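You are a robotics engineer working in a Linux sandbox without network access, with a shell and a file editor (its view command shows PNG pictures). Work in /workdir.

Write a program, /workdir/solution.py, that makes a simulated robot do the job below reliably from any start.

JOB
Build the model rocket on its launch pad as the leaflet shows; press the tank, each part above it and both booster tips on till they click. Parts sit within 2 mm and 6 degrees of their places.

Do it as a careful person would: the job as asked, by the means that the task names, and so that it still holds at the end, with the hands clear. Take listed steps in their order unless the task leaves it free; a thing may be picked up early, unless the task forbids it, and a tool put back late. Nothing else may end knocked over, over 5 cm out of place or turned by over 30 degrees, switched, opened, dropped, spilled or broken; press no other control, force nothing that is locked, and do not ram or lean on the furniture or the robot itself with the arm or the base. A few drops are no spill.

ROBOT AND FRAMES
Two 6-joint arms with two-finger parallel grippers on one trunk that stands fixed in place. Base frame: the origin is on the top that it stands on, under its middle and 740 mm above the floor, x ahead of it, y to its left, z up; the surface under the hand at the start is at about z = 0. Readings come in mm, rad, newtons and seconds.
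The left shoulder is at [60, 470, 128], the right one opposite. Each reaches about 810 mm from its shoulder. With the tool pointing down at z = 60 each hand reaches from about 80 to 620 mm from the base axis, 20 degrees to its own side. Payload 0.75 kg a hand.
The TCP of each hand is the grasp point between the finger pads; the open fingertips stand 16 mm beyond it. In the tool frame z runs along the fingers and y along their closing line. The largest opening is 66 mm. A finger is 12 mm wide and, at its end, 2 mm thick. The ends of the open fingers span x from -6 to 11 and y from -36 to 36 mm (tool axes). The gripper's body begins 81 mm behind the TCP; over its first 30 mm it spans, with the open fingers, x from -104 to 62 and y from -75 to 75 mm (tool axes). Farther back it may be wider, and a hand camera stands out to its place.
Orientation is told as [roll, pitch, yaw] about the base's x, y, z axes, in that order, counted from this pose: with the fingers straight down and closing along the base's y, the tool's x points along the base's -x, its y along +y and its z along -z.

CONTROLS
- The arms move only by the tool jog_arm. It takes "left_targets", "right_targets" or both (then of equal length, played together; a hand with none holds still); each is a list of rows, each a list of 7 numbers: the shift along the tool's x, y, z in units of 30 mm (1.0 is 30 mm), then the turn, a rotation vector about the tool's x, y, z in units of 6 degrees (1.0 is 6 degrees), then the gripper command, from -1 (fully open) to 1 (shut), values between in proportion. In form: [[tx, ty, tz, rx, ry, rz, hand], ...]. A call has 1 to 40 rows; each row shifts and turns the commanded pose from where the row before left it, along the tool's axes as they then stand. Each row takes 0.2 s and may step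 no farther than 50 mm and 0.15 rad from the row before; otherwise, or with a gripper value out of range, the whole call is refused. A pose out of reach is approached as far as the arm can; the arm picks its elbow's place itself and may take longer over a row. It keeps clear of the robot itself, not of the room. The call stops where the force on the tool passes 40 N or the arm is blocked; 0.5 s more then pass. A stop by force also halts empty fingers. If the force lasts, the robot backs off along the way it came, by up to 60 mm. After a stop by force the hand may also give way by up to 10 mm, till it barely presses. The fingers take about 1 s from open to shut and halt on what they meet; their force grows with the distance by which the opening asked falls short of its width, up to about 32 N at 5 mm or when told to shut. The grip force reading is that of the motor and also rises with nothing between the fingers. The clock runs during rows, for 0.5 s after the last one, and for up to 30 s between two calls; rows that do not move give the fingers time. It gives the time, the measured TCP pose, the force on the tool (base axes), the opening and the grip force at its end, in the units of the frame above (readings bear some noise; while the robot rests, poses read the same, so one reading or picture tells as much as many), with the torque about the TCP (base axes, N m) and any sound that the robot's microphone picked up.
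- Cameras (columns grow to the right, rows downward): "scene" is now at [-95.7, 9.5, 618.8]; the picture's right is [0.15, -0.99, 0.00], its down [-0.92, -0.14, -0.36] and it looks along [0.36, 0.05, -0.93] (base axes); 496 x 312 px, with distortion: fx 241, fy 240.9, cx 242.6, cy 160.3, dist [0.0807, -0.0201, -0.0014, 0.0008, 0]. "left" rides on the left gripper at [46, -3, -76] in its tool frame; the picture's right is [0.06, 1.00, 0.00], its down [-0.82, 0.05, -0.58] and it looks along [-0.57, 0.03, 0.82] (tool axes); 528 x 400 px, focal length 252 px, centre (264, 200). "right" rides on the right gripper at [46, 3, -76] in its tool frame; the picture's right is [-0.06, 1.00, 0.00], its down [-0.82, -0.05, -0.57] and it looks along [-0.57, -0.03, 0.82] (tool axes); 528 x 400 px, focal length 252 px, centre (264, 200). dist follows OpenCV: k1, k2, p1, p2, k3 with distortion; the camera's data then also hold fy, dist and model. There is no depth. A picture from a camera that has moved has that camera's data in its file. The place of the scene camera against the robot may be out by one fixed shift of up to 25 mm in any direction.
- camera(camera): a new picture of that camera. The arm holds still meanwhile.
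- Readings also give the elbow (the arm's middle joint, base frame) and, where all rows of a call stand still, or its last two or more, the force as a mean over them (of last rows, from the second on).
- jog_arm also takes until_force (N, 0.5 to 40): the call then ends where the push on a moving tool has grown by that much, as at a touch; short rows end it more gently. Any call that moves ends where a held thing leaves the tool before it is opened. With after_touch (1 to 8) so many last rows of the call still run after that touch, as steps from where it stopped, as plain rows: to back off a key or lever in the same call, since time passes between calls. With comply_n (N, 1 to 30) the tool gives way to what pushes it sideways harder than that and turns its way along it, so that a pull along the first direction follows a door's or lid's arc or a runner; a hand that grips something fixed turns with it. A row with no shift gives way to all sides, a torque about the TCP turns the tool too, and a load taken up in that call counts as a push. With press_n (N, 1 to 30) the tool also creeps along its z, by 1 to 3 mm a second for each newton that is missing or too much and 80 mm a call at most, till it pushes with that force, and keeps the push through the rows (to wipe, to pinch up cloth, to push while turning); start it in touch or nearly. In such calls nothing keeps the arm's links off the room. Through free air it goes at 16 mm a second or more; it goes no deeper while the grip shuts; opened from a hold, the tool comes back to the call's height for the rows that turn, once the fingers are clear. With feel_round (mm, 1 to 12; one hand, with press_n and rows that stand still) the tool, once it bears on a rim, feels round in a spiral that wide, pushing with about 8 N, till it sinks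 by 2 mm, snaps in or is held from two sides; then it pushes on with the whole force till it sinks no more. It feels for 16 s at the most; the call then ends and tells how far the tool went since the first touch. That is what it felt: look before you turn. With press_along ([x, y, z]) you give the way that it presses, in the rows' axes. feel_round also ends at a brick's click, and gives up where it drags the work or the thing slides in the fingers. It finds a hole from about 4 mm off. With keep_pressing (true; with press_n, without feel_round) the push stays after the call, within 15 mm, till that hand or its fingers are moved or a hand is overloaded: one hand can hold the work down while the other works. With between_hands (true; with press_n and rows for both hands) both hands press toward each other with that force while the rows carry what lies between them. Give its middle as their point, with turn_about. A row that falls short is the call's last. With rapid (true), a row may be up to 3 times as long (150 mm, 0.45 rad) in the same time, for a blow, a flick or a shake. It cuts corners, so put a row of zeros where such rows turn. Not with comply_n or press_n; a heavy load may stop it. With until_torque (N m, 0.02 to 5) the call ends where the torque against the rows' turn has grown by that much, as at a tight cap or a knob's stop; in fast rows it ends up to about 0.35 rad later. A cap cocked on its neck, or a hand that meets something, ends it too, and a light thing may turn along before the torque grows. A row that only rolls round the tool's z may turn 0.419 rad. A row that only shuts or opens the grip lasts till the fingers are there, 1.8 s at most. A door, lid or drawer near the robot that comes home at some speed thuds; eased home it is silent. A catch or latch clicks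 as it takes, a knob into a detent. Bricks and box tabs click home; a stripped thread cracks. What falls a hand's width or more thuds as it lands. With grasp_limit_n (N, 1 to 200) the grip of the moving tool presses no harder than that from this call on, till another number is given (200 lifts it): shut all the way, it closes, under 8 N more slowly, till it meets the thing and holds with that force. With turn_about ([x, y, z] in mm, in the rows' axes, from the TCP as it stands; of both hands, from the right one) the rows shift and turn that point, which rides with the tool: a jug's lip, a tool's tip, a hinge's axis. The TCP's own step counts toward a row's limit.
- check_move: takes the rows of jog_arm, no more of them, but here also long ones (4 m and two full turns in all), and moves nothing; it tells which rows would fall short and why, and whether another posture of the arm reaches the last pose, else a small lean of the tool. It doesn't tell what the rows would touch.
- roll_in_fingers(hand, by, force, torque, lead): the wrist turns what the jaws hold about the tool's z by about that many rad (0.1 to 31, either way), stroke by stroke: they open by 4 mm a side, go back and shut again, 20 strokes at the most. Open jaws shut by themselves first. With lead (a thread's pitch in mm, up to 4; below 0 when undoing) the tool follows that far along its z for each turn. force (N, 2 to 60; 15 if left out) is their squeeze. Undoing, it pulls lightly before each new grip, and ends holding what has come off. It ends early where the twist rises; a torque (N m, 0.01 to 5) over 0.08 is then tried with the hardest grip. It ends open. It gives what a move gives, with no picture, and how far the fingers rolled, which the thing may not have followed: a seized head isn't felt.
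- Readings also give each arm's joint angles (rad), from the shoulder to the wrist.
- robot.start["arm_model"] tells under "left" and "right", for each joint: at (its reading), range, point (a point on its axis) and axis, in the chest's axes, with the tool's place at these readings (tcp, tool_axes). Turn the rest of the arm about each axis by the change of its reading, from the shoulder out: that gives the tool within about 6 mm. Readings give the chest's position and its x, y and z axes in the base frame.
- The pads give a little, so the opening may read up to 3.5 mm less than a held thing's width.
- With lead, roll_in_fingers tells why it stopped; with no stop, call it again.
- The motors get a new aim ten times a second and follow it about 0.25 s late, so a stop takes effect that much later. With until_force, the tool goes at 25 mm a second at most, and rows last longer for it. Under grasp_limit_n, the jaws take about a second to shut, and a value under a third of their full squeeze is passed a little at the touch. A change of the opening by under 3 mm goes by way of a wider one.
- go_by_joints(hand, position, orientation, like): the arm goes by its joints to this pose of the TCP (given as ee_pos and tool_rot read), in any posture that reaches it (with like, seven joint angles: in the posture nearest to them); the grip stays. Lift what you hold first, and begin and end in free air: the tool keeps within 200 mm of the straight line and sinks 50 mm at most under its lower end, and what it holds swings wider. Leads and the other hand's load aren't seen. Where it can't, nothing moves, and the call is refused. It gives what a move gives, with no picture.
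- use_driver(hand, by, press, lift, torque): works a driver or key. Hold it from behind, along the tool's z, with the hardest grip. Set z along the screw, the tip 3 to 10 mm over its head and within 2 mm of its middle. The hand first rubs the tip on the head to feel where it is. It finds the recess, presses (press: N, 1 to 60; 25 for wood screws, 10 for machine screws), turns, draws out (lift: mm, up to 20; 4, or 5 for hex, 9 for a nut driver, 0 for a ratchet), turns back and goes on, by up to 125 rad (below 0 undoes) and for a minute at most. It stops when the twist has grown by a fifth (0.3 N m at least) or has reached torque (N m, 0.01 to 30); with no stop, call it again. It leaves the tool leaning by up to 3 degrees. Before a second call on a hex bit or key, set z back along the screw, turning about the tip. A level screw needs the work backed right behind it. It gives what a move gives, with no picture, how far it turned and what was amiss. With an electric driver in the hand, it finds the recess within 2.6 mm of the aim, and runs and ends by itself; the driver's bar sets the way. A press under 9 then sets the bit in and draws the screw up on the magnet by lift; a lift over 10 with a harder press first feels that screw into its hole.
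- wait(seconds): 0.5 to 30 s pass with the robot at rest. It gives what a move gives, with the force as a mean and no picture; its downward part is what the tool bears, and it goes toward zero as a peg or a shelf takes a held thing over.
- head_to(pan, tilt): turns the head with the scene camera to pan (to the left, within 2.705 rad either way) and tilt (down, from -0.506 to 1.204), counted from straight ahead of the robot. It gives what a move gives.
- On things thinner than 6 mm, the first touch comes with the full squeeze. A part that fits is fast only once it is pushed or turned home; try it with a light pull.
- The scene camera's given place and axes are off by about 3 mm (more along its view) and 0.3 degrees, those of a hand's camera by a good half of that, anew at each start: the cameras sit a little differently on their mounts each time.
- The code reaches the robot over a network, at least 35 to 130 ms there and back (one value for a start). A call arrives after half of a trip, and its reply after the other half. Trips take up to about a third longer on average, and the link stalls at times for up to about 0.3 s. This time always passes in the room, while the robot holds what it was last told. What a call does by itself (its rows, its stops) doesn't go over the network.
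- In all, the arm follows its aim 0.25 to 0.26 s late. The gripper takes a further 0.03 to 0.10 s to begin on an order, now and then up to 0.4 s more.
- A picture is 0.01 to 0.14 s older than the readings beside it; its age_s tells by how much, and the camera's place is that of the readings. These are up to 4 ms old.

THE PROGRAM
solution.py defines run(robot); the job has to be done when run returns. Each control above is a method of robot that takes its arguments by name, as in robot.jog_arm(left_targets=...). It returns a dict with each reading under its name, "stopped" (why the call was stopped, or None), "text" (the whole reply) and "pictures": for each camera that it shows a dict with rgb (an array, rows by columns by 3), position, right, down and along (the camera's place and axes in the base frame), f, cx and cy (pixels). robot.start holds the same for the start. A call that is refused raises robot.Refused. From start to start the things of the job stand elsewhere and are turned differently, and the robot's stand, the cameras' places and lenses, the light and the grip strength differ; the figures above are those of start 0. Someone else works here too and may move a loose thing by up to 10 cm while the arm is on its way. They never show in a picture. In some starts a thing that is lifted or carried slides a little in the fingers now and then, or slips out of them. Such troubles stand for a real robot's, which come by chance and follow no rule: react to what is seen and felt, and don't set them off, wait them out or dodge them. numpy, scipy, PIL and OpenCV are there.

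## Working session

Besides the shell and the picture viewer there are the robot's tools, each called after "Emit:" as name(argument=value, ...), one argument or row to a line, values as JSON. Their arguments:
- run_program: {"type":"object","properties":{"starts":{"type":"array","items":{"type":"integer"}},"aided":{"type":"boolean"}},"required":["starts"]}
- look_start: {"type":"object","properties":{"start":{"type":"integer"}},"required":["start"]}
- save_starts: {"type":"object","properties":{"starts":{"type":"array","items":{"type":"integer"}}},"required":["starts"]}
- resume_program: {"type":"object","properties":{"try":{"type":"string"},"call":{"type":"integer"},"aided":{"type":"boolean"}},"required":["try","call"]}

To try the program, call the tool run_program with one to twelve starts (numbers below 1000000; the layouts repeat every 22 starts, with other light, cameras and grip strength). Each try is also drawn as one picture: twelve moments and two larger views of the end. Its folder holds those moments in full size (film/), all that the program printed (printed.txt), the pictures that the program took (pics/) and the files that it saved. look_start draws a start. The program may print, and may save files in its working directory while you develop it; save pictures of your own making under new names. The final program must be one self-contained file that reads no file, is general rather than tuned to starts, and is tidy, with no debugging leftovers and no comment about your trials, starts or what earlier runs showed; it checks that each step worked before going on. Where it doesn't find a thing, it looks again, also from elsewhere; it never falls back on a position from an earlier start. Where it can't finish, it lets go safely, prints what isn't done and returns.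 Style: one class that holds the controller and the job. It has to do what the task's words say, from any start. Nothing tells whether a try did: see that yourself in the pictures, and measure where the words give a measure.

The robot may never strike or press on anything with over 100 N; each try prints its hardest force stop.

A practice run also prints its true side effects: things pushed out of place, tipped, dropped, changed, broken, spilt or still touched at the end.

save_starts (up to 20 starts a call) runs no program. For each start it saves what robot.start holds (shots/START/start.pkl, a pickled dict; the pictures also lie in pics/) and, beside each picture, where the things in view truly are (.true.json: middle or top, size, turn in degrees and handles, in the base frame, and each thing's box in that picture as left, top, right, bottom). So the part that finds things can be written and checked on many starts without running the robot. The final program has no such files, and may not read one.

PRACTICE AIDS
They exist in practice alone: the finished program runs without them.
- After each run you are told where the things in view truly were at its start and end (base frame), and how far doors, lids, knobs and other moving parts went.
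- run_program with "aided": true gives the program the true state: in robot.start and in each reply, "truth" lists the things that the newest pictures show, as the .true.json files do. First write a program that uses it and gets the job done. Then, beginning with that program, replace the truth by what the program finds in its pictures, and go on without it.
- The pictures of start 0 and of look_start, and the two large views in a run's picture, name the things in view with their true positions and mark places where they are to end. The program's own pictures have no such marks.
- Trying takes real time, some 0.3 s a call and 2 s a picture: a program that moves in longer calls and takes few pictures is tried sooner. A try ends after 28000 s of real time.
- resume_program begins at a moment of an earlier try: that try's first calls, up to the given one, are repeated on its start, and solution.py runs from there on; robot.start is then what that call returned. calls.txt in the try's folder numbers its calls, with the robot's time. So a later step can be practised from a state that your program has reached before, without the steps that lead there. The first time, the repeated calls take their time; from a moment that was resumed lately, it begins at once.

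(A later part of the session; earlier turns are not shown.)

Emit:
run_program(
  starts=[88,67,69,92,73,74,79,81,82,83,102,68],
)

```text
start 88: the program ran to its end; ended at 702 s after 546 calls; force stops 0; side effects: none; picture: runs/026_start88/film.png
truly, at the start (base frame, mm): launch pad middle [139.0, -16.0, 18.0], turned -91.0 degrees; tail section middle [155.0, -255.0, 36.0], turned -50.0 degrees; fin middle [77.0, 248.0, 32.0], turned -1.0 degrees; fin middle [76.0, 202.0, 32.0], turned -1.0 degrees; fin middle [76.0, 156.0, 32.0], turned -1.0 degrees; fin middle [75.0, 110.0, 32.0], turned -1.0 degrees; booster middle [252.0, 135.0, 48.0], turned 26.0 degrees; booster middle [-43.0, 296.0, 48.0], turned -6.0 degrees; fuel tank middle [27.0, -206.0, 34.0], turned -91.0 degrees; booster tip middle [317.0, 248.0, 15.0], turned -132.0 degrees; booster tip middle [318.0, 155.0, 15.0], turned -142.0 degrees; stage adapter middle [305.0, -47.0, 16.0], turned -56.0 degrees; upper stage middle [243.0, -130.0, 25.0], turned 90.0 degrees; nose cone middle [167.0, -378.0, 24.0], turned 14.0 degrees; booster stand middle [244.0, 245.0, 18.0], turned -90.0 degrees; leaflet middle [489.0, 85.0, 133.0], turned -91.0 degrees
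truly, at the end (base frame, mm): launch pad middle [138.0, -17.0, 18.0], turned -91.0 degrees; tail section middle [139.0, -17.0, 52.0], turned -91.0 degrees; fin middle [168.0, -47.0, 49.0], turned -46.0 degrees; fin middle [108.0, -46.0, 49.0], turned -136.0 degrees; fin middle [169.0, 13.0, 49.0], turned 44.0 degrees; fin middle [109.0, 13.0, 49.0], turned 134.0 degrees; booster middle [138.0, -58.0, 78.0], turned -4.0 degrees; booster middle [139.0, 23.0, 78.0], turned 14.0 degrees; fuel tank middle [139.0, -17.0, 110.0], turned 89.0 degrees; booster tip middle [138.0, -58.0, 133.0], turned 172.0 degrees; booster tip middle [140.0, 23.0, 133.0], turned 148.0 degrees; stage adapter middle [139.0, -17.0, 150.0], turned -126.0 degrees; upper stage middle [139.0, -17.0, 181.0], turned 123.0 degrees; nose cone middle [139.0, -17.0, 220.0], turned -47.0 degrees; booster stand middle [244.0, 245.0, 18.0], turned -90.0 degrees; fin rack middle [75.0, 185.0, 8.0], turned -91.0 degrees
Setback: the tip is not where it was.
The rocket is built.

start 67: the program ran to its end; ended at 1231 s after 922 calls; force stops 0; side effects: none; picture: runs/026_start67/film.png
truly, at the start (base frame, mm): launch pad middle [156.0, 17.0, 18.0], turned -93.0 degrees; tail section middle [15.0, -143.0, 36.0], turned 9.0 degrees; fin middle [140.0, 329.0, 32.0], turned 2.0 degrees; fin middle [141.0, 283.0, 32.0], turned 2.0 degrees; fin middle [143.0, 237.0, 32.0], turned 2.0 degrees; fin middle [144.0, 191.0, 32.0], turned 2.0 degrees; booster middle [305.0, -47.0, 48.0], turned 129.0 degrees; booster middle [319.0, 42.0, 48.0], turned -60.0 degrees; fuel tank middle [155.0, -143.0, 34.0], turned 51.0 degrees; booster tip middle [248.0, 129.0, 15.0], turned -23.0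 degrees; booster tip middle [8.0, 199.0, 15.0], turned 144.0 degrees; stage adapter middle [22.0, -290.0, 16.0], turned 90.0 degrees; upper stage middle [270.0, -221.0, 25.0], turned 9.0 degrees; nose cone middle [144.0, -311.0, 24.0], turned -69.0 degrees; leaflet middle [487.0, 3.0, 133.0], turned -84.0 degrees; booster stand middle [244.0, 295.0, 18.0], turned -90.0 degrees
truly, at the end (base frame, mm): launch pad middle [156.0, 18.0, 18.0], turned -92.0 degrees; tail section middle [285.0, 19.0, 43.0], turned 90.0 degrees; fin middle [288.0, -12.0, 71.0], turned -81.0 degrees; fin middle [277.0, 50.0, 15.0], turned 99.0 degrees; fin middle [277.0, -12.0, 16.0], turned -98.0 degrees; fin middle [288.0, 50.0, 71.0], turned 82.0 degrees; booster middle [334.0, -21.0, 33.0], turned 85.0 degrees; booster middle [312.0, 60.0, 37.0], turned -90.0 degrees; fuel tank middle [342.0, 19.0, 32.0], turned -90.0 degrees; booster tip middle [387.0, -21.0, 20.0], turned -98.0 degrees; booster tip middle [367.0, 60.0, 26.0], turned 40.0 degrees; stage adapter middle [381.0, 19.0, 24.0], turned 90.0 degrees; upper stage middle [90.0, -181.0, 25.0], turned 63.0 degrees; nose cone middle [144.0, -311.0, 24.0], turned -69.0 degrees; booster stand middle [244.0, 295.0, 18.0], turned -90.0 degrees; fin rack middle [140.0, 265.0, 8.0], turned -88.0 degrees
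Setback: the launch pad is not to be seen.
Setback: the upper stage needs another grip to reach its seat.
Setback: the left arm stopped short.
Setback: the left arm stopped short.
Setback: the left arm stopped short.
Setback: the left arm stopped short.
Setback: the left arm stopped short.
Setback: the left arm stopped short.
Setback: the left arm stopped short.
Setback: the left arm stopped short.
Setback: the left arm stopped short.
Setback: the left arm stopped short.
Setback: the left arm stopped short.
Setback: the left arm stopped short.
Setback: the left arm stopped short.
Setback: the left arm stopped short.
Setback: the left arm stopped short.
Setback: the left arm stopped short.
Setback: the left arm stopped short.
Setback: the left arm stopped short.
Not done: upper stage, nose.

start 69: the program ran to its end; ended at 725 s after 557 calls; force stops 0; side effects: none; picture: runs/026_start69/film.png
truly, at the start (base frame, mm): launch pad middle [136.0, 3.0, 18.0], turned -90.0 degrees; tail section middle [31.0, -194.0, 36.0], turned -108.0 degrees; fin middle [161.0, 312.0, 32.0], turned -2.0 degrees; fin middle [159.0, 266.0, 32.0], turned -2.0 degrees; fin middle [158.0, 220.0, 32.0], turned -2.0 degrees; fin middle [156.0, 174.0, 32.0], turned -2.0 degrees; booster middle [59.0, 159.0, 48.0], turned 90.0 degrees; booster middle [255.0, -21.0, 48.0], turned -71.0 degrees; fuel tank middle [197.0, -342.0, 34.0], turned 118.0 degrees; booster tip middle [315.0, 211.0, 15.0], turned 104.0 degrees; booster tip middle [316.0, 44.0, 15.0], turned -7.0 degrees; stage adapter middle [244.0, -189.0, 16.0], turned 143.0 degrees; upper stage middle [297.0, -337.0, 25.0], turned -32.0 degrees; nose cone middle [7.0, -264.0, 24.0], turned 92.0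 degrees; leaflet middle [506.0, -12.0, 133.0], turned -91.0 degrees; booster stand middle [244.0, 245.0, 18.0], turned -90.0 degrees
truly, at the end (base frame, mm): launch pad middle [136.0, 3.0, 18.0], turned -90.0 degrees; tail section middle [136.0, 3.0, 52.0], turned -90.0 degrees; fin middle [106.0, 33.0, 49.0], turned 135.0 degrees; fin middle [106.0, -27.0, 49.0], turned -134.0 degrees; booster middle [136.0, 43.0, 78.0], turned 88.0 degrees; booster middle [135.0, -38.0, 78.0], turned -39.0 degrees; fuel tank middle [136.0, 3.0, 110.0], turned 90.0 degrees; booster tip middle [135.0, -38.0, 133.0], turned 56.0 degrees; booster tip middle [136.0, 43.0, 133.0], turned -37.0 degrees; stage adapter middle [136.0, 3.0, 150.0], turned 153.0 degrees; upper stage middle [136.0, 3.0, 181.0], turned 13.0 degrees; nose cone middle [136.0, 3.0, 220.0], turned 76.0 degrees; booster stand middle [244.0, 245.0, 18.0], turned -90.0 degrees; fin rack middle [158.0, 250.0, 8.0], turned -92.0 degrees
The rocket is built.

start 92: the program ran to its end; ended at 839 s after 591 calls; force stops 0; side effects: none; picture: runs/026_start92/film.png
truly, at the start (base frame, mm): launch pad middle [149.0, 23.0, 18.0], turned -94.0 degrees; tail section middle [-41.0, -156.0, 36.0], turned -94.0 degrees; fin middle [41.0, 311.0, 32.0], turned 6.0 degrees; fin middle [46.0, 265.0, 32.0], turned 6.0 degrees; fin middle [51.0, 220.0, 32.0], turned 6.0 degrees; fin middle [56.0, 174.0, 32.0], turned 6.0 degrees; booster middle [244.0, 161.0, 48.0], turned 45.0 degrees; booster middle [300.0, 17.0, 48.0], turned 102.0 degrees; fuel tank middle [-11.0, -332.0, 34.0], turned 147.0 degrees; booster tip middle [302.0, -38.0, 15.0], turned 139.0 degrees; booster tip middle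 [304.0, 257.0, 15.0], turned -170.0 degrees; stage adapter middle [141.0, -120.0, 16.0], turned -106.0 degrees; upper stage middle [392.0, -252.0, 25.0], turned -53.0 degrees; nose cone middle [106.0, -202.0, 24.0], turned -129.0 degrees; leaflet middle [447.0, 65.0, 133.0], turned -91.0 degrees; booster stand middle [194.0, 295.0, 18.0], turned -90.0 degrees
truly, at the end (base frame, mm): launch pad middle [149.0, 22.0, 18.0], turned -95.0 degrees; tail section middle [149.0, 22.0, 52.0], turned -94.0 degrees; fin middle [117.0, -5.0, 49.0], turned -139.0 degrees; fin middle [181.0, 50.0, 49.0], turned 41.0 degrees; fin middle [121.0, 54.0, 49.0], turned 131.0 degrees; booster middle [152.0, 63.0, 78.0], turned 13.0 degrees; booster middle [146.0, -18.0, 78.0], turned 131.0 degrees; fuel tank middle [149.0, 22.0, 110.0], turned -94.0 degrees; booster tip middle [146.0, -18.0, 133.0], turned 180.0 degrees; booster tip middle [152.0, 64.0, 134.0], turned 131.0 degrees; stage adapter middle [149.0, 22.0, 150.0], turned -37.0 degrees; upper stage middle [149.0, 22.0, 181.0], turned -9.0 degrees; nose cone middle [149.0, 22.0, 220.0], turned -117.0 degrees; booster stand middle [194.0, 295.0, 18.0], turned -90.0 degrees; fin rack middle [47.0, 251.0, 8.0], turned -84.0 degrees
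Setback: the fin needs another grip to reach its seat.
The rocket is built.

start 73: the program ran to its end; ended at 690 s after 543 calls; force stops 0; side effects: none; picture: runs/026_start73/film.png
truly, at the start (base frame, mm): launch pad middle [149.0, -10.0, 18.0], turned -86.0 degrees; tail section middle [23.0, -315.0, 36.0], turned -163.0 degrees; fin middle [58.0, 284.0, 32.0], turned -2.0 degrees; fin middle [56.0, 238.0, 32.0], turned -2.0 degrees; fin middle [55.0, 192.0, 32.0], turned -2.0 degrees; fin middle [53.0, 146.0, 32.0], turned -2.0 degrees; booster middle [231.0, 341.0, 48.0], turned -152.0 degrees; booster middle [219.0, 245.0, 53.0], turned 126.0 degrees; fuel tank middle [194.0, -278.0, 34.0], turned 107.0 degrees; booster tip middle [67.0, -139.0, 15.0], turned -162.0 degrees; booster tip middle [279.0, -135.0, 15.0], turned -100.0 degrees; stage adapter middle [154.0, 118.0, 16.0], turned -70.0 degrees; upper stage middle [309.0, 25.0, 25.0], turned 0.0 degrees; nose cone middle [262.0, -382.0, 24.0], turned 46.0 degrees; booster stand middle [236.0, 242.0, 18.0], turned -84.0 degrees
truly, at the end (base frame, mm): launch pad middle [148.0, -11.0, 18.0], turned -87.0 degrees; tail section middle [148.0, -12.0, 52.0], turned 93.0 degrees; fin middle [116.0, 17.0, 49.0], turned 138.0 degrees; fin middle [176.0, 20.0, 49.0], turned 48.0 degrees; fin middle [120.0, -43.0, 49.0], turned -132.0 degrees; booster middle [146.0, 29.0, 78.0], turned 167.0 degrees; booster middle [150.0, -52.0, 78.0], turned 99.0 degrees; fuel tank middle [148.0, -12.0, 110.0], turned 93.0 degrees; booster tip middle [150.0, -52.0, 133.0], turned -175.0 degrees; booster tip middle [146.0, 29.0, 133.0], turned -83.0 degrees; stage adapter middle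 [148.0, -12.0, 150.0], turned -67.0 degrees; upper stage middle [148.0, -12.0, 181.0], turned -27.0 degrees; nose cone middle [148.0, -12.0, 220.0], turned 64.0 degrees; booster stand middle [236.0, 242.0, 18.0], turned -84.0 degrees; fin rack middle [55.0, 222.0, 8.0], turned -92.0 degrees
The rocket is built.

start 74: the program ran to its end; ended at 690 s after 538 calls; force stops 0; side effects: none; picture: runs/026_start74/film.png
truly, at the start (base frame, mm): launch pad middle [160.0, -24.0, 18.0], turned -8.0 degrees; tail section middle [112.0, -287.0, 36.0], turned 104.0 degrees; fin middle [98.0, 247.0, 32.0], turned -37.0 degrees; fin middle [70.0, 211.0, 32.0], turned -37.0 degrees; fin middle [42.0, 174.0, 32.0], turned -37.0 degrees; fin middle [14.0, 137.0, 32.0], turned -37.0 degrees; booster middle [314.0, 324.0, 48.0], turned -131.0 degrees; booster middle [288.0, -145.0, 48.0], turned -120.0 degrees; fuel tank middle [214.0, -262.0, 34.0], turned 54.0 degrees; booster tip middle [2.0, -147.0, 15.0], turned 49.0 degrees; booster tip middle [237.0, 390.0, 15.0], turned -65.0 degrees; stage adapter middle [303.0, 101.0, 16.0], turned -176.0 degrees; upper stage middle [223.0, -436.0, 25.0], turned 140.0 degrees; nose cone middle [203.0, -163.0, 24.0], turned -101.0 degrees; leaflet middle [498.0, -19.0, 133.0], turned -93.0 degrees; booster stand middle [244.0, 245.0, 18.0], turned -90.0 degrees
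truly, at the end (base frame, mm): launch pad middle [159.0, -22.0, 18.0], turned -8.0 degrees; tail section middle [159.0, -22.0, 52.0], turned -9.0 degrees; fin middle [184.0, -56.0, 49.0], turned -54.0 degrees; fin middle [135.0, 12.0, 49.0], turned 126.0 degrees; fin middle [125.0, -47.0, 49.0], turned -144.0 degrees; fin middle [194.0, 2.0, 49.0], turned 36.0 degrees; booster middle [120.0, -16.0, 78.0], turned 71.0 degrees; fuel tank middle [159.0, -22.0, 110.0], turned -9.0 degrees; booster tip middle [199.0, -28.0, 133.0], turned 116.0 degrees; booster tip middle [120.0, -16.0, 133.0], turned -45.0 degrees; stage adapter middle [159.0, -22.0, 150.0], turned 122.0 degrees; upper stage middle [159.0, -22.0, 181.0], turned 132.0 degrees; nose cone middle [159.0, -22.0, 220.0], turned -81.0 degrees; booster stand middle [244.0, 245.0, 18.0], turned -90.0 degrees; fin rack middle [58.0, 199.0, 8.0], turned -127.0 degrees
The rocket is built.

start 79: the program ran to its end; ended at 672 s after 538 calls; force stops 0; side effects: none; picture: runs/026_start79/film.png
truly, at the start (base frame, mm): launch pad middle [234.0, 47.0, 18.0], turned -36.0 degrees; tail section middle [-2.0, -147.0, 36.0], turned 16.0 degrees; fin middle [69.0, 279.0, 32.0], turned -32.0 degrees; fin middle [45.0, 240.0, 32.0], turned -32.0 degrees; fin middle [21.0, 201.0, 32.0], turned -32.0 degrees; fin middle [-3.0, 162.0, 32.0], turned -32.0 degrees; booster middle [168.0, 245.0, 48.0], turned -162.0 degrees; booster middle [264.0, 230.0, 48.0], turned -149.0 degrees; fuel tank middle [178.0, -229.0, 34.0], turned 125.0 degrees; booster tip middle [236.0, -135.0, 15.0], turned 6.0 degrees; booster tip middle [315.0, 219.0, 15.0], turned 175.0 degrees; stage adapter middle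 [292.0, -270.0, 16.0], turned -44.0 degrees; upper stage middle [124.0, -131.0, 25.0], turned 12.0 degrees; nose cone middle [83.0, -206.0, 24.0], turned 133.0 degrees; leaflet middle [485.0, 25.0, 133.0], turned -90.0 degrees; booster stand middle [244.0, 345.0, 18.0], turned -90.0 degrees
truly, at the end (base frame, mm): launch pad middle [233.0, 47.0, 18.0], turned -36.0 degrees; tail section middle [233.0, 47.0, 52.0], turned -36.0 degrees; fin middle [240.0, 6.0, 49.0], turned -81.0 degrees; fin middle [227.0, 89.0, 49.0], turned 99.0 degrees; fin middle [192.0, 41.0, 49.0], turned -171.0 degrees; booster middle [201.0, 71.0, 78.0], turned -139.0 degrees; booster middle [266.0, 23.0, 78.0], turned -142.0 degrees; fuel tank middle [233.0, 47.0, 110.0], turned 144.0 degrees; booster tip middle [266.0, 23.0, 133.0], turned 76.0 degrees; booster tip middle [201.0, 71.0, 133.0], turned 170.0 degrees; stage adapter middle [233.0, 47.0, 150.0], turned 8.0 degrees; upper stage middle [233.0, 47.0, 181.0], turned 6.0 degrees; nose cone middle [233.0, 47.0, 220.0], turned 112.0 degrees; booster stand middle [244.0, 345.0, 18.0], turned -90.0 degrees; fin rack middle [37.0, 232.0, 8.0], turned -122.0 degrees
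The rocket is built.

start 81: the program ran to its end; ended at 723 s after 527 calls; force stops 0; side effects: none; picture: runs/026_start81/film.png
truly, at the start (base frame, mm): launch pad middle [170.0, 74.0, 18.0], turned -92.0 degrees; tail section middle [1.0, -225.0, 36.0], turned 51.0 degrees; fin middle [13.0, 254.0, 32.0], turned 11.0 degrees; fin middle [22.0, 208.0, 32.0], turned 11.0 degrees; fin middle [31.0, 163.0, 32.0], turned 11.0 degrees; fin middle [40.0, 118.0, 32.0], turned 11.0 degrees; booster middle [327.0, 441.0, 48.0], turned -163.0 degrees; booster middle [230.0, 227.0, 48.0], turned 68.0 degrees; fuel tank middle [228.0, -219.0, 34.0], turned -110.0 degrees; booster tip middle [342.0, -36.0, 15.0], turned 71.0 degrees; booster tip middle [334.0, 176.0, 15.0], turned 116.0 degrees; stage adapter middle [323.0, 67.0, 16.0], turned -12.0 degrees; upper stage middle [113.0, -155.0, 25.0], turned 129.0 degrees; nose cone middle [88.0, -53.0, 24.0], turned 47.0 degrees; booster stand middle [244.0, 345.0, 18.0], turned -90.0 degrees
truly, at the end (base frame, mm): launch pad middle [169.0, 73.0, 18.0], turned -92.0 degrees; tail section middle [170.0, 74.0, 52.0], turned 88.0 degrees; fin middle [141.0, 104.0, 49.0], turned 133.0 degrees; fin middle [198.0, 43.0, 49.0], turned -47.0 degrees; fin middle [201.0, 102.0, 49.0], turned 43.0 degrees; fin middle [139.0, 45.0, 49.0], turned -137.0 degrees; booster middle [168.0, 33.0, 78.0], turned 103.0 degrees; booster middle [172.0, 114.0, 78.0], turned 34.0 degrees; fuel tank middle [170.0, 74.0, 110.0], turned 88.0 degrees; booster tip middle [172.0, 114.0, 133.0], turned 52.0 degrees; booster tip middle [168.0, 33.0, 133.0], turned 83.0 degrees; stage adapter middle [170.0, 74.0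, 150.0], turned -44.0 degrees; upper stage middle [170.0, 74.0, 181.0], turned 126.0 degrees; nose cone middle [170.0, 74.0, 220.0], turned -34.0 degrees; booster stand middle [244.0, 345.0, 18.0], turned -90.0 degrees; fin rack middle [25.0, 195.0, 8.0], turned -79.0 degrees
The rocket is built.

start 82: the program ran to its end; ended at 771 s after 584 calls; force stops 0; side effects: none; picture: runs/026_start82/film.png
truly, at the start (base frame, mm): launch pad middle [174.0, -15.0, 18.0], turned -87.0 degrees; tail section middle [209.0, -300.0, 36.0], turned 12.0 degrees; fin middle [100.0, 249.0, 32.0], turned -12.0 degrees; fin middle [90.0, 204.0, 32.0], turned -12.0 degrees; fin middle [81.0, 159.0, 32.0], turned -12.0 degrees; fin middle [72.0, 114.0, 32.0], turned -12.0 degrees; booster middle [185.0, 324.0, 48.0], turned -176.0 degrees; booster middle [114.0, 356.0, 48.0], turned 37.0 degrees; fuel tank middle [228.0, -399.0, 34.0], turned -14.0 degrees; booster tip middle [86.0, -224.0, 15.0], turned 26.0 degrees; booster tip middle [404.0, 259.0, 15.0], turned 120.0 degrees; stage adapter middle [1.0, -96.0, 16.0], turned -81.0 degrees; upper stage middle [357.0, -318.0, 25.0], turned -121.0 degrees; nose cone middle [217.0, -200.0, 24.0], turned 17.0 degrees; leaflet middle [449.0, -17.0, 133.0], turned -74.0 degrees; booster stand middle [244.0, 245.0, 18.0], turned -90.0 degrees
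truly, at the end (base frame, mm): launch pad middle [174.0, -16.0, 18.0], turned -87.0 degrees; tail section middle [174.0, -16.0, 52.0], turned 93.0 degrees; fin middle [202.0, 15.0, 49.0], turned 48.0 degrees; fin middle [143.0, 12.0, 49.0], turned 138.0 degrees; fin middle [146.0, -47.0, 49.0], turned -132.0 degrees; booster middle [172.0, 24.0, 78.0], turned 156.0 degrees; booster middle [176.0, -56.0, 78.0], turned 11.0 degrees; fuel tank middle [174.0, -16.0, 110.0], turned -88.0 degrees; booster tip middle [176.0, -56.0, 133.0], turned 30.0 degrees; booster tip middle [172.0, 24.0, 133.0], turned 64.0 degrees; stage adapter middle [174.0, -16.0, 150.0], turned -101.0 degrees; upper stage middle [174.0, -16.0, 181.0], turned -74.0 degrees; nose cone middle [174.0, -16.0, 220.0], turned 4.0 degrees; booster stand middle [244.0, 245.0, 18.0], turned -90.0 degrees; fin rack middle [86.0, 189.0, 8.0], turned -101.0 degrees
Setback: the fin needs another grip to reach its seat.
The rocket is built.

start 83: the program ran to its end; ended at 706 s after 535 calls; force stops 0; side effects: none; picture: runs/026_start83/film.png
truly, at the start (base frame, mm): launch pad middle [126.0, -172.0, 18.0], turned 138.0 degrees; tail section middle [218.0, -321.0, 36.0], turned 81.0 degrees; fin middle [101.0, 123.0, 32.0], turned 15.0 degrees; fin middle [113.0, 78.0, 32.0], turned 15.0 degrees; fin middle [125.0, 34.0, 32.0], turned 15.0 degrees; fin middle [136.0, -11.0, 32.0], turned 15.0 degrees; booster middle [328.0, 66.0, 48.0], turned 29.0 degrees; booster middle [236.0, 32.0, 48.0], turned 13.0 degrees; fuel tank middle [224.0, -444.0, 34.0], turned 43.0 degrees; booster tip middle [297.0, -234.0, 15.0], turned 19.0 degrees; booster tip middle [397.0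, 159.0, 15.0], turned -80.0 degrees; stage adapter middle [335.0, -369.0, 16.0], turned -43.0 degrees; upper stage middle [94.0, -338.0, 25.0], turned 66.0 degrees; nose cone middle [331.0, -153.0, 24.0], turned 90.0 degrees; leaflet middle [495.0, -152.0, 133.0], turned -87.0 degrees; booster stand middle [244.0, 145.0, 18.0], turned -90.0 degrees
truly, at the end (base frame, mm): launch pad middle [126.0, -172.0, 18.0], turned 138.0 degrees; fin middle [123.0, -130.0, 49.0], turned 93.0 degrees; fin middle [84.0, -174.0, 49.0], turned -177.0 degrees; fin middle [168.0, -170.0, 49.0], turned 3.0 degrees; fin middle [127.0, -214.0, 49.0], turned -87.0 degrees; booster middle [96.0, -144.0, 78.0], turned -52.0 degrees; fuel tank middle [126.0, -172.0, 110.0], turned 138.0 degrees; booster tip middle [96.0, -145.0, 133.0], turned 63.0 degrees; stage adapter middle [126.0, -172.0, 150.0], turned 52.0 degrees; upper stage middle [126.0, -172.0, 181.0], turned 71.0 degrees; nose cone middle [126.0, -172.0, 220.0], turned 150.0 degrees; leaflet middle [495.0, -152.0, 133.0], turned -87.0 degrees; booster stand middle [244.0, 145.0, 18.0], turned -90.0 degrees
The rocket is built.

start 102: the program ran to its end; ended at 1475 s after 862 calls; force stops 2, the hardest at 50 N; side effects: none; picture: runs/026_start102/film.png
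truly, at the start (base frame, mm): launch pad middle [223.0, -5.0, 18.0], turned 37.0 degrees; tail section middle [57.0, -130.0, 36.0], turned -163.0 degrees; fin middle [114.0, 337.0, 32.0], turned 0.0 degrees; fin middle [114.0, 291.0, 32.0], turned 0.0 degrees; fin middle [114.0, 245.0, 32.0], turned 0.0 degrees; fin middle [115.0, 199.0, 32.0], turned 0.0 degrees; booster middle [372.0, 410.0, 48.0], turned 146.0 degrees; booster middle [300.0, 454.0, 48.0], turned -74.0 degrees; fuel tank middle [168.0, -182.0, 34.0], turned -15.0 degrees; booster tip middle [70.0, 63.0, 15.0], turned -68.0 degrees; booster tip middle [-21.0, 229.0, 15.0], turned 17.0 degrees; stage adapter middle [230.0, -290.0, 16.0], turned 118.0 degrees; upper stage middle [428.0, -223.0, 25.0], turned 170.0 degrees; nose cone middle [319.0, -247.0, 24.0], turned 129.0 degrees; leaflet middle [465.0, 132.0, 133.0], turned -82.0 degrees; booster stand middle [244.0, 345.0, 18.0], turned -90.0 degrees
truly, at the end (base frame, mm): launch pad middle [222.0, -4.0, 18.0], turned 37.0 degrees; tail section middle [86.0, 85.0, 36.0], turned -88.0 degrees; fin middle [58.0, 54.0, 33.0], turned -131.0 degrees; fin middle [55.0, 114.0, 33.0], turned 138.0 degrees; booster middle [88.0, 45.0, 62.0], turned 85.0 degrees; booster middle [85.0, 126.0, 62.0], turned -167.0 degrees; fuel tank middle [86.0, 85.0, 94.0], turned 92.0 degrees; booster tip middle [88.0, 45.0, 117.0], turned -45.0 degrees; booster tip middle [85.0, 126.0, 117.0], turned 30.0 degrees; stage adapter middle [86.0, 85.0, 134.0], turned -147.0 degrees; upper stage middle [428.0, -223.0, 25.0], turned 170.0 degrees; nose cone middle [319.0, -247.0, 24.0], turned 129.0 degrees; booster stand middle [244.0, 345.0, 18.0], turned -90.0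 degrees; fin rack middle [113.0, 275.0, 8.0], turned -90.0 degrees; leaflet middle [465.0, 132.0, 133.0], turned -82.0 degrees
Setback: the fin stands otherwise than was planned for.
Setback: the fin needs another grip to reach its seat.
Setback: the right arm stopped short.
Setback: the launch pad is not to be seen.
Setback: the right arm stopped short.
Setback: the right arm stopped short.
Setback: the adapter is not to be seen.
Setback: the adapter is not to be seen.
Setback: the adapter is not to be seen.
Setback: the adapter is not where it was.
Setback: the adapter is not to be seen.
Setback: the adapter is not to be seen.
Setback: the adapter is not to be seen.
Setback: the adapter is not to be seen.
Setback: the adapter is not to be seen.
Setback: the adapter is not to be seen.
Setback: the adapter is not to be seen.
Setback: the adapter is not to be seen.
Setback: the adapter is not to be seen.
Setback: the adapter is not to be seen.
Setback: the adapter is not to be seen.
Setback: the adapter is not to be seen.
Not done: adapter, upper stage, nose.

start 68: the program ran to its end; ended at 687 s after 534 calls; force stops 0; side effects: none; picture: runs/026_start68/film.png
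truly, at the start (base frame, mm): launch pad middle [174.0, -52.0, 18.0], turned -96.0 degrees; tail section middle [313.0, -161.0, 36.0], turned -151.0 degrees; fin middle [103.0, 220.0, 32.0], turned 1.0 degrees; fin middle [104.0, 174.0, 32.0], turned 1.0 degrees; fin middle [105.0, 128.0, 32.0], turned 1.0 degrees; fin middle [106.0, 82.0, 32.0], turned 1.0 degrees; booster middle [3.0, 189.0, 48.0], turned 84.0 degrees; booster middle [288.0, 99.0, 48.0], turned 73.0 degrees; fuel tank middle [161.0, -220.0, 34.0], turned -65.0 degrees; booster tip middle [177.0, 199.0, 15.0], turned 76.0 degrees; booster tip middle [158.0, 362.0, 15.0], turned -159.0 degrees; stage adapter middle [307.0, -244.0, 16.0], turned -173.0 degrees; upper stage middle [313.0, -57.0, 25.0], turned 0.0 degrees; nose cone middle [271.0, -381.0, 24.0], turned 174.0 degrees; leaflet middle [469.0, 26.0, 133.0], turned -92.0 degrees; booster stand middle [244.0, 245.0, 18.0], turned -90.0 degrees
truly, at the end (base frame, mm): launch pad middle [173.0, -51.0, 18.0], turned -96.0 degrees; tail section middle [173.0, -51.0, 52.0], turned -96.0 degrees; fin middle [140.0, -78.0, 49.0], turned -141.0 degrees; fin middle [147.0, -19.0, 49.0], turned 129.0 degrees; fin middle [200.0, -84.0, 49.0], turned -51.0 degrees; booster middle [177.0, -11.0, 78.0], turned 91.0 degrees; booster middle [169.0, -91.0, 78.0], turned 87.0 degrees; fuel tank middle [173.0, -51.0, 110.0], turned -96.0 degrees; booster tip middle [177.0, -12.0, 133.0], turned 38.0 degrees; booster tip middle [169.0, -91.0, 133.0], turned -29.0 degrees; stage adapter middle [173.0, -51.0, 150.0], turned -87.0 degrees; upper stage middle [173.0, -51.0, 181.0], turned 9.0 degrees; nose cone middle [173.0, -51.0, 220.0], turned -117.0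 degrees; booster stand middle [244.0, 245.0, 18.0], turned -90.0 degrees; fin rack middle [102.0, 157.0, 8.0], turned -89.0 degrees
The rocket is built.
```

```bash
cd /workdir; awk '/==== step 10/{p=1} p' runs/026_start67/trace.txt | head -75 | cut -c1-230
```

```text
[410 t574] ==== step 10 adapter cpu 83
[413 t580] plan adapter right cost 0.2 at [  27. -289.    0.] lean 0  0.2s
[416 t585]   locate r adapter True [  22.2 -286.3   15.3] tilt 0 az 0 yaw 0 moved 5.9 inn [-5.2  2.4 -3.7 -0.3 -0.1  0.3] 0.81/199/1.00 best 0.81 0.2s
[420 t589]   locate r adapter True [  22.6 -286.5   15.3] tilt 0 az 0 yaw -1 moved 0.5 inn [-0.2 -1.1 -0.1 -0.6  0.2 -1.9] 0.76/165/1.00 best 0.76 0.2s
[421 t591]   settle 2.5 1 [0.  1.6 0.7] bias [ 0. -2.  3.  0. -1.  0.]
[422 t592]   settle 1.5 1 [-0.7 -1.3  0.8] bias [-3.  4. -0.  0. -1. -4.]
[423 t592]   locate r adapter True [  22.5 -286.4   15.3] tilt 0 az 0 yaw -2 moved 0.2 inn [-0.1 -0.4  0.2 -0.2 -0.  -0.2] 0.78/166/1.00 best 0.78 0.2s
[429 t600]   grip adapter True w 49.5 hold [-0.9 -1.6  0.3] axis [-0.6 -0.7] chg [ 0.2 -0.1 -0. ] [-0.2  0.3  0. ] 0.75/153/1.00 0.74/153/1.00
[429 t600]   locate r pad True [156.9  18.8  73.9] tilt 0 az -0 yaw -93 moved 0.9 inn [ 1.   1.9  0.2  0.1  0.2 -0.2] 0.72/354/0.98 best 0.72 0.3s
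[431 t604]   settle 1.5 1 [ 0.5  0.3 -1.6] bias [ 0. -1. -2.  0.  2. -0.]
[432 t604]   grip adapter True w 49.5 hold [-1.  -1.6  0.3] axis [-0.5 -0.7] chg [-0.  0.  0.] [-0.1 -0.1  0. ] 0.73/150/1.00 0.73/149/1.00
[432 t604]   locate r pad True [156.9  18.6  73.9] tilt 0 az -0 yaw -93 moved 0.2 inn [-0.3 -0.6  1.2 -0.1  0.2  0.1] 0.76/315/1.00 best 0.76 0.2s
[432 t604]  enter adapter [0. 0. 0.]
[435 t608]   settle 0.8 3 [-0.2  0.1 -0.6] bias [-1. -1. -1.  1.  2. -1.]
[436 t609]   ins adapter 0 [ 0.5  0.7 11.6] [0.1 0.  0.1] [2.6, 14.9, 1.7]
[437 t610]   ins adapter 0 [ 0.4 -0.5 11. ] [-0.1  0.  -0.1] [3.6, 15.6, 2.1]
[438 t611]   ins adapter 0 [ 0.4 -1.2  7. ] [-0.1  0.1 -0.2] [2.4, 16.5, 2.0]
[439 t612]   ins adapter 0 [-1.1  0.3  7.3] [0.3 0.  0.3] [-1.9, -10.9, -2.3]
[440 t613]   ins adapter 0 [-0.3 -1.2  7.3] [-0.3 -0.1  0.2] [-2.6, -13.6, -3.0]
[442 t615]   ins adapter 10 [-0.5 -1.6  5.6] [-0.6 -0.   0.1] [-0.1, -4.5, 2.6]
[443 t616]   ins adapter 14 [-0.9 -1.5  4.1] [-0.6  0.2  0.1] [0.1, -4.6, 5.0]
[444 t617]   ins adapter 18 [-0.7 -1.6  3.1] [-0.7  0.3  0.1] [-0.5, -2.4, 8.0]
[445 t618] ! jog_arm None ['heard: snap']
[447 t620]   ins adapter 0 [-0.4 -0.8 -0.7] [-0.9  0.4  0.1] [-0.4, 4.9, -1.4]
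[447 t620]  click adapter True -0.7
[451 t625] ==== step 11 upper stage cpu 87
[453 t630] ! jog_arm None ['heard: thud']
[454 t630] plan upper stage right cost 0.2 at [ 274. -218.    0.] lean 10  0.2s
[457 t634]   locate r upper stage True [ 269.4 -221.3   24.6] tilt 0 az 0 yaw 1 moved 5.1 inn [-4.  -3.1  0.6 -0.1 -0.4  0.8] 0.79/127/1.00 best 0.79 0.2s
[461 t638]   locate r upper stage True [ 269.  -221.3   24.6] tilt 0 az 0 yaw 3 moved 0.3 inn [-0.1  0.2  0.6 -0.  -0.2  1.4] 0.82/136/1.00 best 0.82 0.2s
[462 t639]   settle 2.5 1 [-0.   0.2  0.2] bias [ 0.  0. -0. -1.  0. -1.]
[463 t641]   settle 1.5 1 [0.2 0.3 0.9] bias [ 0.  2.  0. -1.  0. -0.]
[464 t641]   locate r upper stage True [ 269.1 -221.3   24.6] tilt 0 az -0 yaw 3 moved 0.1 inn [ 0.2  0.2  0.3  0.1 -0.1  0.3] 0.78/127/1.00 best 0.78 0.2s
[470 t649]   grip upper stage True w 36.5 hold [-0.2 -1.5 -0.2] axis [-10.2  -0.2] chg [ 0.1  0.1 -0. ] [ 0.1  0.  -0.1] 0.77/107/0.98 0.77/107/0.98
[470 t649]   locate r pad False [156.8  18.6  82.5] tilt 0 az -0 yaw -93 moved 0.0 inn None 0.24/149/0.49  0.5s
[473 t652]   grip upper stage True w 36.5 hold [-0.2 -1.5 -0.1] axis [-10.2  -0.2] chg [-0.   0.   0.1] [ 0.  -0.1 -0. ] 0.78/108/0.98 0.78/108/0.98
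[473 t652]   locate r pad False [156.8  18.6  82.5] tilt 0 az -0 yaw -93 moved 0.0 inn None 0.24/150/0.48  0.6s
[476 t655]   grip upper stage True w 36.5 hold [-0.2 -1.4 -0.1] axis [-10.   -0.3] chg [-0.1  0.1  0.1] [-0.1 -0.2  0.1] 0.77/107/0.99 0.77/107/0.99
[476 t655]   locate r pad False [156.8  18.6  82.5] tilt 0 az -0 yaw -93 moved 0.0 inn None 0.28/126/0.60  0.4s
[479 t658]   grip upper stage True w 36.5 hold [-0.2 -1.4 -0.4] axis [-9.9 -0.2] chg [ 0.1 -0.1 -0.3] [ 0.1 -0.  -0.1] 0.76/106/0.97 0.76/106/0.97
[479 t658]   locate r pad False [156.8  18.6  82.5] tilt 0 az -0 yaw -93 moved 0.0 inn None 26 20 22 24 20 19 20 21 22 21  4.2s
[482 t665]   grip upper stage True w 36.5 hold [-0.2 -1.5 -0.1] axis [-10.1  -0.2] chg [ 0.1 -0.   0.2] [ 0.   0.2 -0. ] 0.77/106/0.98 0.77/107/0.98
[482 t665]   locate r pad False [156.8  18.6  82.5] tilt 0 az -0 yaw -93 moved 0.0 inn None 0.25/146/0.49  0.6s
[482 t665] Setback: the launch pad is not to be seen.
[485 t671]  seek pad lost [157.  19.  83.] -> [-24.  -2.  82.] yaw -93
[485 t671]  set_down upper stage
[486 t671]   grip upper stage True w 36.5 hold [-0.3 -1.4  0.2] axis [-10.5  -0. ] chg [ 0.  -0.   0.3] [ 0.1  0.4 -0.1] 0.77/109/1.00 0.77/109/1.00
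[486 t671]  landing tilt 0 lean 11
[489 t691]   settle 2 1 [-0.1  0.   0.8] bias [-0.  2. -1.  2.  0. -3.]
[495 t698] Setback: the upper stage needs another grip to reach its seat.
[498 t703] plan upper stage left cost 4.2 at [  90. -137.    0.] lean -30  2.2s
[501 t712]   locate l upper stage True [  87.8 -138.7   24.4] tilt 0 az 0 yaw 45 moved 3.0 inn [-1.3 -1.6 -3.9  0.1 -0.4 -0.1] 0.85/133/0.85 best 0.85 0.2s
[505 t718]   locate l upper stage True [  89.9 -137.6   24.3] tilt 0 az -0 yaw 45 moved 2.5 inn [ 3.8 -0.3 -1.5  0.5 -0.5 -0.1] 0.85/113/1.00 best 0.85 0.2s
[506 t720]   settle 2.5 1 [-1.   0.7  0.2] bias [ 1.  2. -2.  1.  1. -0.]
[508 t723]   settle 1.5 2 [-0.5  1.1 -2.1] bias [ 1.  0. -3. -5.  2.  3.]
[509 t723]   locate l upper stage True [  89.9 -137.4   24.3] tilt 0 az -0 yaw 45 moved 0.2 inn [ 0.7  0.4  0.2 -0.3 -0.2  0. ] 0.85/127/0.91 best 0.85 0.2s
[510 t724]   settle 1.2 1 [-0.2 -0.9  0.8] bias [ 1. -0. -1. -4.  1.  3.]
[514 t728]   check_move left hand would fall short: row 27, 28, 29, 30, 31 (row 27: the arm would meet the robot's body; short by 5.0 mm and 0.035 rad; another posture of the arm reaches the last pose)
[520 t736]   grip upper stage True w 36.2 hold [ 1.4 -0.5  0.1] axis [-36.9  -0. ] chg [-1.   0.1 -0. ] [-0.1 -0.4  0.4] 0.87/102/0.83 0.87/103/0.83
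[520 t736]   locate l pad False [-24.3  -2.1  82.5] tilt 0 az 0 yaw -93 moved 0.0 inn None  0.1s
[523 t737]   grip upper stage True w 36.2 hold [ 1.3 -0.5  0.1] axis [-36.9  -0. ] chg [-0.  0. -0.] [-0. -0.  0.] 0.87/103/0.83 0.87/103/0.83
[523 t737]   locate l pad False [-24.3  -2.1  82.5] tilt 0 az 0 yaw -93 moved 0.0 inn None  0.1s
[524 t737]   check_move left hand would fall short: row 12, 13, 14, 15, 16, 17, 18, 19, 20, 21, 22, 23, 25, 27, 28 (row 12: the arm would meet the robot's body; short by 3.0 mm and 0.0 rad; no clear posture reaches the last 
[525 t737]   check_move left hand would fall short: row 27, 28 (row 27: the arm would meet the robot's body; short by 16.0 mm and 0.0 rad; no clear posture reaches the last pose from here)
[526 t737]   check_move left hand would fall short: row 36 (row 36: the arm would meet the robot's body; short by 31.0 mm and 0.0 rad; no clear posture reaches the last pose from here)
[527 t737]   check_move left hand would fall short: row 24, 25 (row 24: the arm would meet the robot's body; short by 8.0 mm and 0.0 rad; no clear posture reaches the last pose from here)
[528 t737]   check_move left hand would fall short: row 28 (row 28: the arm would meet the robot's body; short by 30.0 mm and 0.0 rad; no clear posture reaches the last pose from here)
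[529 t737]   check_move left hand would fall short: row 19, 20 (row 19: the arm would meet the robot's body; short by 5.0 mm and 0.0 rad; no clear posture reaches the last pose from here)
[530 t737]   check_move left hand would fall short: row 32 (row 32: the arm would meet the robot's body; short by 34.0 mm and 0.0 rad; no clear posture reaches the last pose from here)
[531 t744] ! jog_arm None ["left hand out of reach, approached as far as the arm can: row 15 (row 15: the arm would meet the robot's body; short by 11.0 mm and 0.0 rad)"]
[532 t744] Setback: the left arm stopped short.
[542 t762]   grip upper stage True w 36.0 hold [ 1.4 -0.5  0.1] axis [-37.  -0.] chg [ 0.1 -0.  -0. ] [ 0.   0.1 -0. ] 0.87/102/0.84 0.87/102/0.83
[542 t762]   locate l pad False [-24.3  -2.1  82.5] tilt 0 az 0 yaw -93 moved 0.0 inn None  0.1s
[545 t764]   grip upper stage True w 36.0 hold [ 1.4 -0.5  0.1] axis [-37.   0.] chg [-0. -0. -0.] [ 0.  -0.  -0.1] 0.87/102/0.83 0.87/102/0.83
[545 t764]   locate l pad False [-24.3  -2.1  82.5] tilt 0 az 0 yaw -93 moved 0.0 inn None  0.1s
```

```bash
cd /workdir; awk '/==== step 10/{p=1} p' runs/026_start102/trace.txt | head -75 | cut -c1-230
```

```text
[469 t624] ==== step 10 adapter cpu 90
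[472 t629] plan adapter right cost 0.5 at [ 228. -286.    0.] lean 0  0.4s
[475 t633]   locate r adapter True [ 232.9 -285.6   15.5] tilt 0 az 0 yaw 0 moved 5.4 inn [ 5.4  0.4 -0.5 -0.2  0.3  0. ] 0.74/182/1.00 best 0.74 0.2s
[479 t636]   locate r adapter True [ 232.9 -285.8   15.5] tilt 0 az 0 yaw 0 moved 0.2 inn [-0.7 -1.   1.  -0.3  0.2  0.9] 0.82/181/1.00 best 0.82 0.2s
[480 t638]   settle 2.5 1 [1.4 0.1 1.1] bias [ 0.  0.  2.  3. -1. -2.]
[481 t639]   settle 1.5 1 [ 0.4 -0.6 -0.8] bias [ 0.  0.  0.  4.  2. -0.]
[482 t639]   locate r adapter True [ 233.  -285.8   15.6] tilt 0 az 0 yaw 1 moved 0.1 inn [-0.  -0.2  0.6 -0.2  0.   0.9] 0.77/164/1.00 best 0.77 0.2s
[488 t647]   grip adapter True w 50.2 hold [-0.1 -0.8 -1.7] axis [-0.6  0.1] chg [ 0.4  0.2 -0.1] [-0.   0.5  0. ] 0.78/157/1.00 0.78/157/1.00
[488 t647]   locate r pad True [221.1  -0.3  74.2] tilt 0 az 0 yaw 38 moved 0.3 inn [ 0.3  0.7 -0.6  0.1  0.  -0. ] 0.78/401/0.99 best 0.78 0.4s
[490 t651]   settle 1.5 1 [-0.4  0.6 -1.1] bias [-1.  0. -3. -0.  4.  0.]
[491 t651]   grip adapter True w 50.2 hold [-0.1 -0.9 -1.6] axis [-0.6  0.1] chg [-0.  -0.   0.1] [-0.1  0.   0. ] 0.78/158/1.00 0.78/158/1.00
[491 t651]   locate r pad True [221.   -0.4  74.2] tilt 0 az 0 yaw 38 moved 0.2 inn [-0.4 -0.2  0.3  0.1  0.1  0.1] 0.78/418/1.00 best 0.78 0.3s
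[491 t651]  enter adapter [0. 0. 0.]
[495 t655]   settle 0.8 4 [ 0.6 -0.1  0.6] bias [ 1. -0.  0. -1.  1. -1.]
[496 t656]   ins adapter 0 [ 0.5 -0.6 10. ] [-0.2 -0.   0.1] [-0.6, -2.1, 1.9]
[497 t657]   ins adapter 0 [-0.   0.4  6. ] [-0.1 -0.2  0.1] [3.8, 10.2, 2.5]
[498 t658]   ins adapter 0 [-0.4  1.   6.2] [ 0.2 -0.1 -0.1] [5.5, 16.5, 3.0]
[499 t659]   ins adapter 0 [-0.1  0.5  6.2] [ 0.1  0.  -0.1] [5.1, 14.9, 2.3]
[501 t661]   ins adapter 10 [-0.3 -0.2  5.2] [-0.   0.1 -0.1] [-2.4, -6.9, 2.4]
[502 t662]   ins adapter 14 [-0.5 -0.1  3.8] [-0.2  0.1 -0.1] [-2.2, -4.7, 6.0]
[503 t663]   ins adapter 18 [-0.2  0.   0.7] [-0.4  0.2 -0.1] [0.1, -1.1, 8.5]
[504 t664]   ins adapter 23 [-0.2 -0.2 -0.9] [-0.6  0.2 -0.1] [0.1, 1.1, 13.6]
[505 t665]   ins adapter 28 [-0.2 -0.1 -0.9] [-0.3  0.2 -0.1] [3.3, 9.5, 22.1]
[506 t666]   ins adapter 33 [-0.2 -0.2 -1. ] [-0.3  0.3 -0.2] [1.8, 5.2, 24.7]
[507 t667]   ins adapter 0 [-0.5 -0.1 -1. ] [-0.2  0.2 -0.2] [4.5, 13.0, 4.8]
[507 t667]  click adapter False -1.0
[508 t667]   grip adapter True w 50.2 hold [-0.2 -0.8 -1.7] axis [-1.1  0.1] chg [ 0.  0. -0.] [0.  0.5 0. ] 0.80/162/1.00 0.80/162/1.00
[508 t667]   ins adapter 0 [-0.5 -0.1 -1. ] [-0.6  0.3 -0.2] [4.5, 13.0, 4.8]
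[510 t670]   settle 1.2 1 [-0.4 -0.4  0.1] bias [-0. -1.  4.  1. -3.  0.]
[513 t674]   ins adapter 10 [ 0.6  0.1 15.6] [ 1.7 -0.6  0.1] [0.7, 1.7, 8.1]
[514 t675]   ins adapter 0 [ 0.   0.3 15.4] [ 1.8 -0.7  0.2] [4.1, 12.9, 6.1]
[514 t675]  click adapter False 15.4
[515 t675]   grip adapter True w 20.5 hold [-0.  -0.8 16.7] axis [-3.6 -1. ] chg [ 0.5  0.2 16.7] [-1.1  2.6  0.3] 0.35/53/0.85 0.80/114/1.00 0.81/113/1.00 0.80/114/1.00 0.81/114/1.00 0.80/113/1.00
[515 t675]   ins adapter 0 [ 0.   0.7 -1.2] [-0.6  0.7 -0.1] [4.1, 12.9, 6.1]
[517 t678]   settle 1.2 1 [0.1 0.4 0.7] bias [-0. -2.  6.  1. -3. -2.]
[520 t682]   ins adapter 10 [-3.2  1.7 15.9] [ 1.7 -0.6 -0.1] [4.2, 8.7, 12.4]
[521 t683]   ins adapter 0 [-3.2  1.7 15.9] [ 1.7 -0.6 -0.1] [1.9, 4.8, -0.4]
[521 t683]  click adapter False 15.9
[522 t683]   grip adapter True w 20.5 hold [ 2.3 -1.  16.6] axis [-5.9 -0.5] chg [ 2.7 -0.3 16.6] [ 0.5  2.2 -0.3] 0.35/48/0.68 0.80/117/1.00 0.79/117/1.00 0.79/117/1.00 0.39/48/1.00 0.41/75/1.00
[522 t683]   ins adapter 0 [-2.7  0.5 -0.8] [-0.6 -0.8  0.1] [1.9, 4.8, -0.4]
[527 t689]   settle 1.2 4 [-0.4  0.2 -0.1] bias [-3. -1.  3. -1. -3. -3.]
[530 t692]   ins adapter 10 [0.5 1.  3.2] [0.2 0.  0.2] [-0.1, 1.3, 7.7]
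[531 t693]   ins adapter 14 [0.4 0.8 3.2] [0.2 0.  0.2] [-0.6, 0.3, 9.5]
[532 t694]   ins adapter 18 [0.5 0.8 3.2] [0.2 0.  0.2] [0.5, 2.4, 16.9]
[533 t695]   ins adapter 23 [0.5 0.9 3.1] [ 0.3 -0.   0.2] [2.0, 7.6, 21.9]
[534 t696]   ins adapter 28 [0.5 0.8 3.2] [0.2 0.  0.2] [-3.1, -4.8, 20.9]
[535 t697]   ins adapter 33 [0.5 0.8 3.1] [ 0.2 -0.   0.3] [0.4, 1.5, 28.8]
[536 t698]   ins adapter 0 [0.3 0.9 3.1] [ 0.4 -0.1  0.3] [-0.2, 1.4, -1.0]
[536 t698]  click adapter False 3.1
[542 t704]   settle 1.5 4 [ 0.8  0.4 -1.6] bias [  4. -13.   4.   4.  -6.   1.]
[543 t704]   grip adapter True w 46.7 hold [ 1.3 -2.7  6.7] axis [-6.8 -7.2] chg [ 1.5 -0.3  6.6] [-6.5  1.1  2.2] 0.49/94/1.00 0.74/146/1.00 0.74/145/1.00 0.74/145/1.00 0.74/146/1.00 0.74/143/1.00
[543 t704]   locate r pad True [220.8  -1.7  74.2] tilt 0 az 0 yaw 39 moved 1.3 inn [-1.2 -0.1  4.8  0.2  0.9  1.1] 0.70/301/0.99 best 0.70 0.3s
[543 t704]  enter adapter [0. 0. 0.]
[546 t709] ! jog_arm stopped in row 2 (right hand): the held thing left the tool; the commanded pose is now the measured one ['stopped in row 2 (right hand): the held thing left the tool; the commanded pose is now the measured one
[547 t709] Setback: the right arm stopped short.
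[553 t720]   grip adapter True w 21.0 hold [ 2.2  1.2 18.7] axis [-6.8 -8.9] chg [ 1.   4.2 12. ] [-1.4  0.3  2.3] 0.43/62/1.00 0.77/115/1.00 0.78/115/1.00 0.77/115/1.00 0.78/115/1.00 0.73/109/1.00
[553 t720]   locate r pad False [220.8  -1.7  74.2] tilt 0 az 0 yaw 39 moved 0.0 inn None 24 29 30 30 30 28 30 29 29 30  3.4s
[556 t726]   grip adapter True w 21.0 hold [ 2.2  1.1 18.9] axis [-7.2 -9. ] chg [ 0.1 -0.   0.1] [-0.1  0.4 -0.1] 0.73/108/1.00 0.73/108/1.00
[556 t726]   locate r pad False [220.8  -1.7  74.2] tilt 0 az 0 yaw 39 moved 0.0 inn None 0.28/169/0.70  0.8s
[559 t729]   grip adapter True w 21.0 hold [ 2.1  1.2 19.2] axis [-7.1 -9.3] chg [-0.2  0.2  0.3] [-0.3 -0.1  0.2] 0.72/107/1.00 0.72/107/1.00
[559 t729]   locate r pad False [220.8  -1.7  74.2] tilt 0 az 0 yaw 39 moved 0.0 inn None 0.34/248/0.81  0.6s
[562 t732]   grip adapter True w 21.0 hold [ 2.1  1.3 19.3] axis [-7.1 -9.4] chg [-0.   0.   0.1] [-0.1  0.   0.1] 0.73/108/1.00 0.73/109/1.00
[562 t732]   locate r pad False [220.8  -1.7  74.2] tilt 0 az 0 yaw 39 moved 0.0 inn None 0.24/137/0.71  0.6s
[565 t736]   grip adapter True w 21.0 hold [ 2.2  1.1 18.9] axis [-7.3 -8.9] chg [ 0.2 -0.3 -0.3] [ 0.5  0.1 -0.4] 0.72/106/1.00 0.71/106/1.00
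[565 t736]   locate r pad False [220.8  -1.7  74.2] tilt 0 az 0 yaw 39 moved 0.0 inn None 0.28/165/0.68  0.6s
[565 t736] Setback: the launch pad is not to be seen.
[568 t742]  seek pad lost [221.  -2.  74.] -> [ 59. 472.  74.] yaw 39
[568 t742]  set_down adapter
[569 t742]   grip adapter True w 21.0 hold [ 1.9  1.3 19.4] axis [-6.5 -8.9] chg [-0.5  0.2  0.5] [-0.  -0.7  0.3] 0.80/117/1.00 0.80/116/1.00
[569 t742]  landing tilt 0 lean 7
[571 t752] ! jog_arm stopped in row 29 (right hand): the force on the tool passed its limit at 50 N (the readings are from after the stop); the commanded pose is now the measured one ['stopped in row 29 (right hand): the force on 
[572 t753] Setback: the right arm stopped short.
[575 t759]  set_down adapter
[576 t759]   grip adapter True w 21.0 hold [ 2.2  1.4 19.5] axis [-7.7 -9.2] chg [0.5 0.2 0. ] [-0.3  1.2 -0.2] 0.78/114/1.00 0.78/114/1.00
[576 t759]  landing tilt 0 lean 8
```

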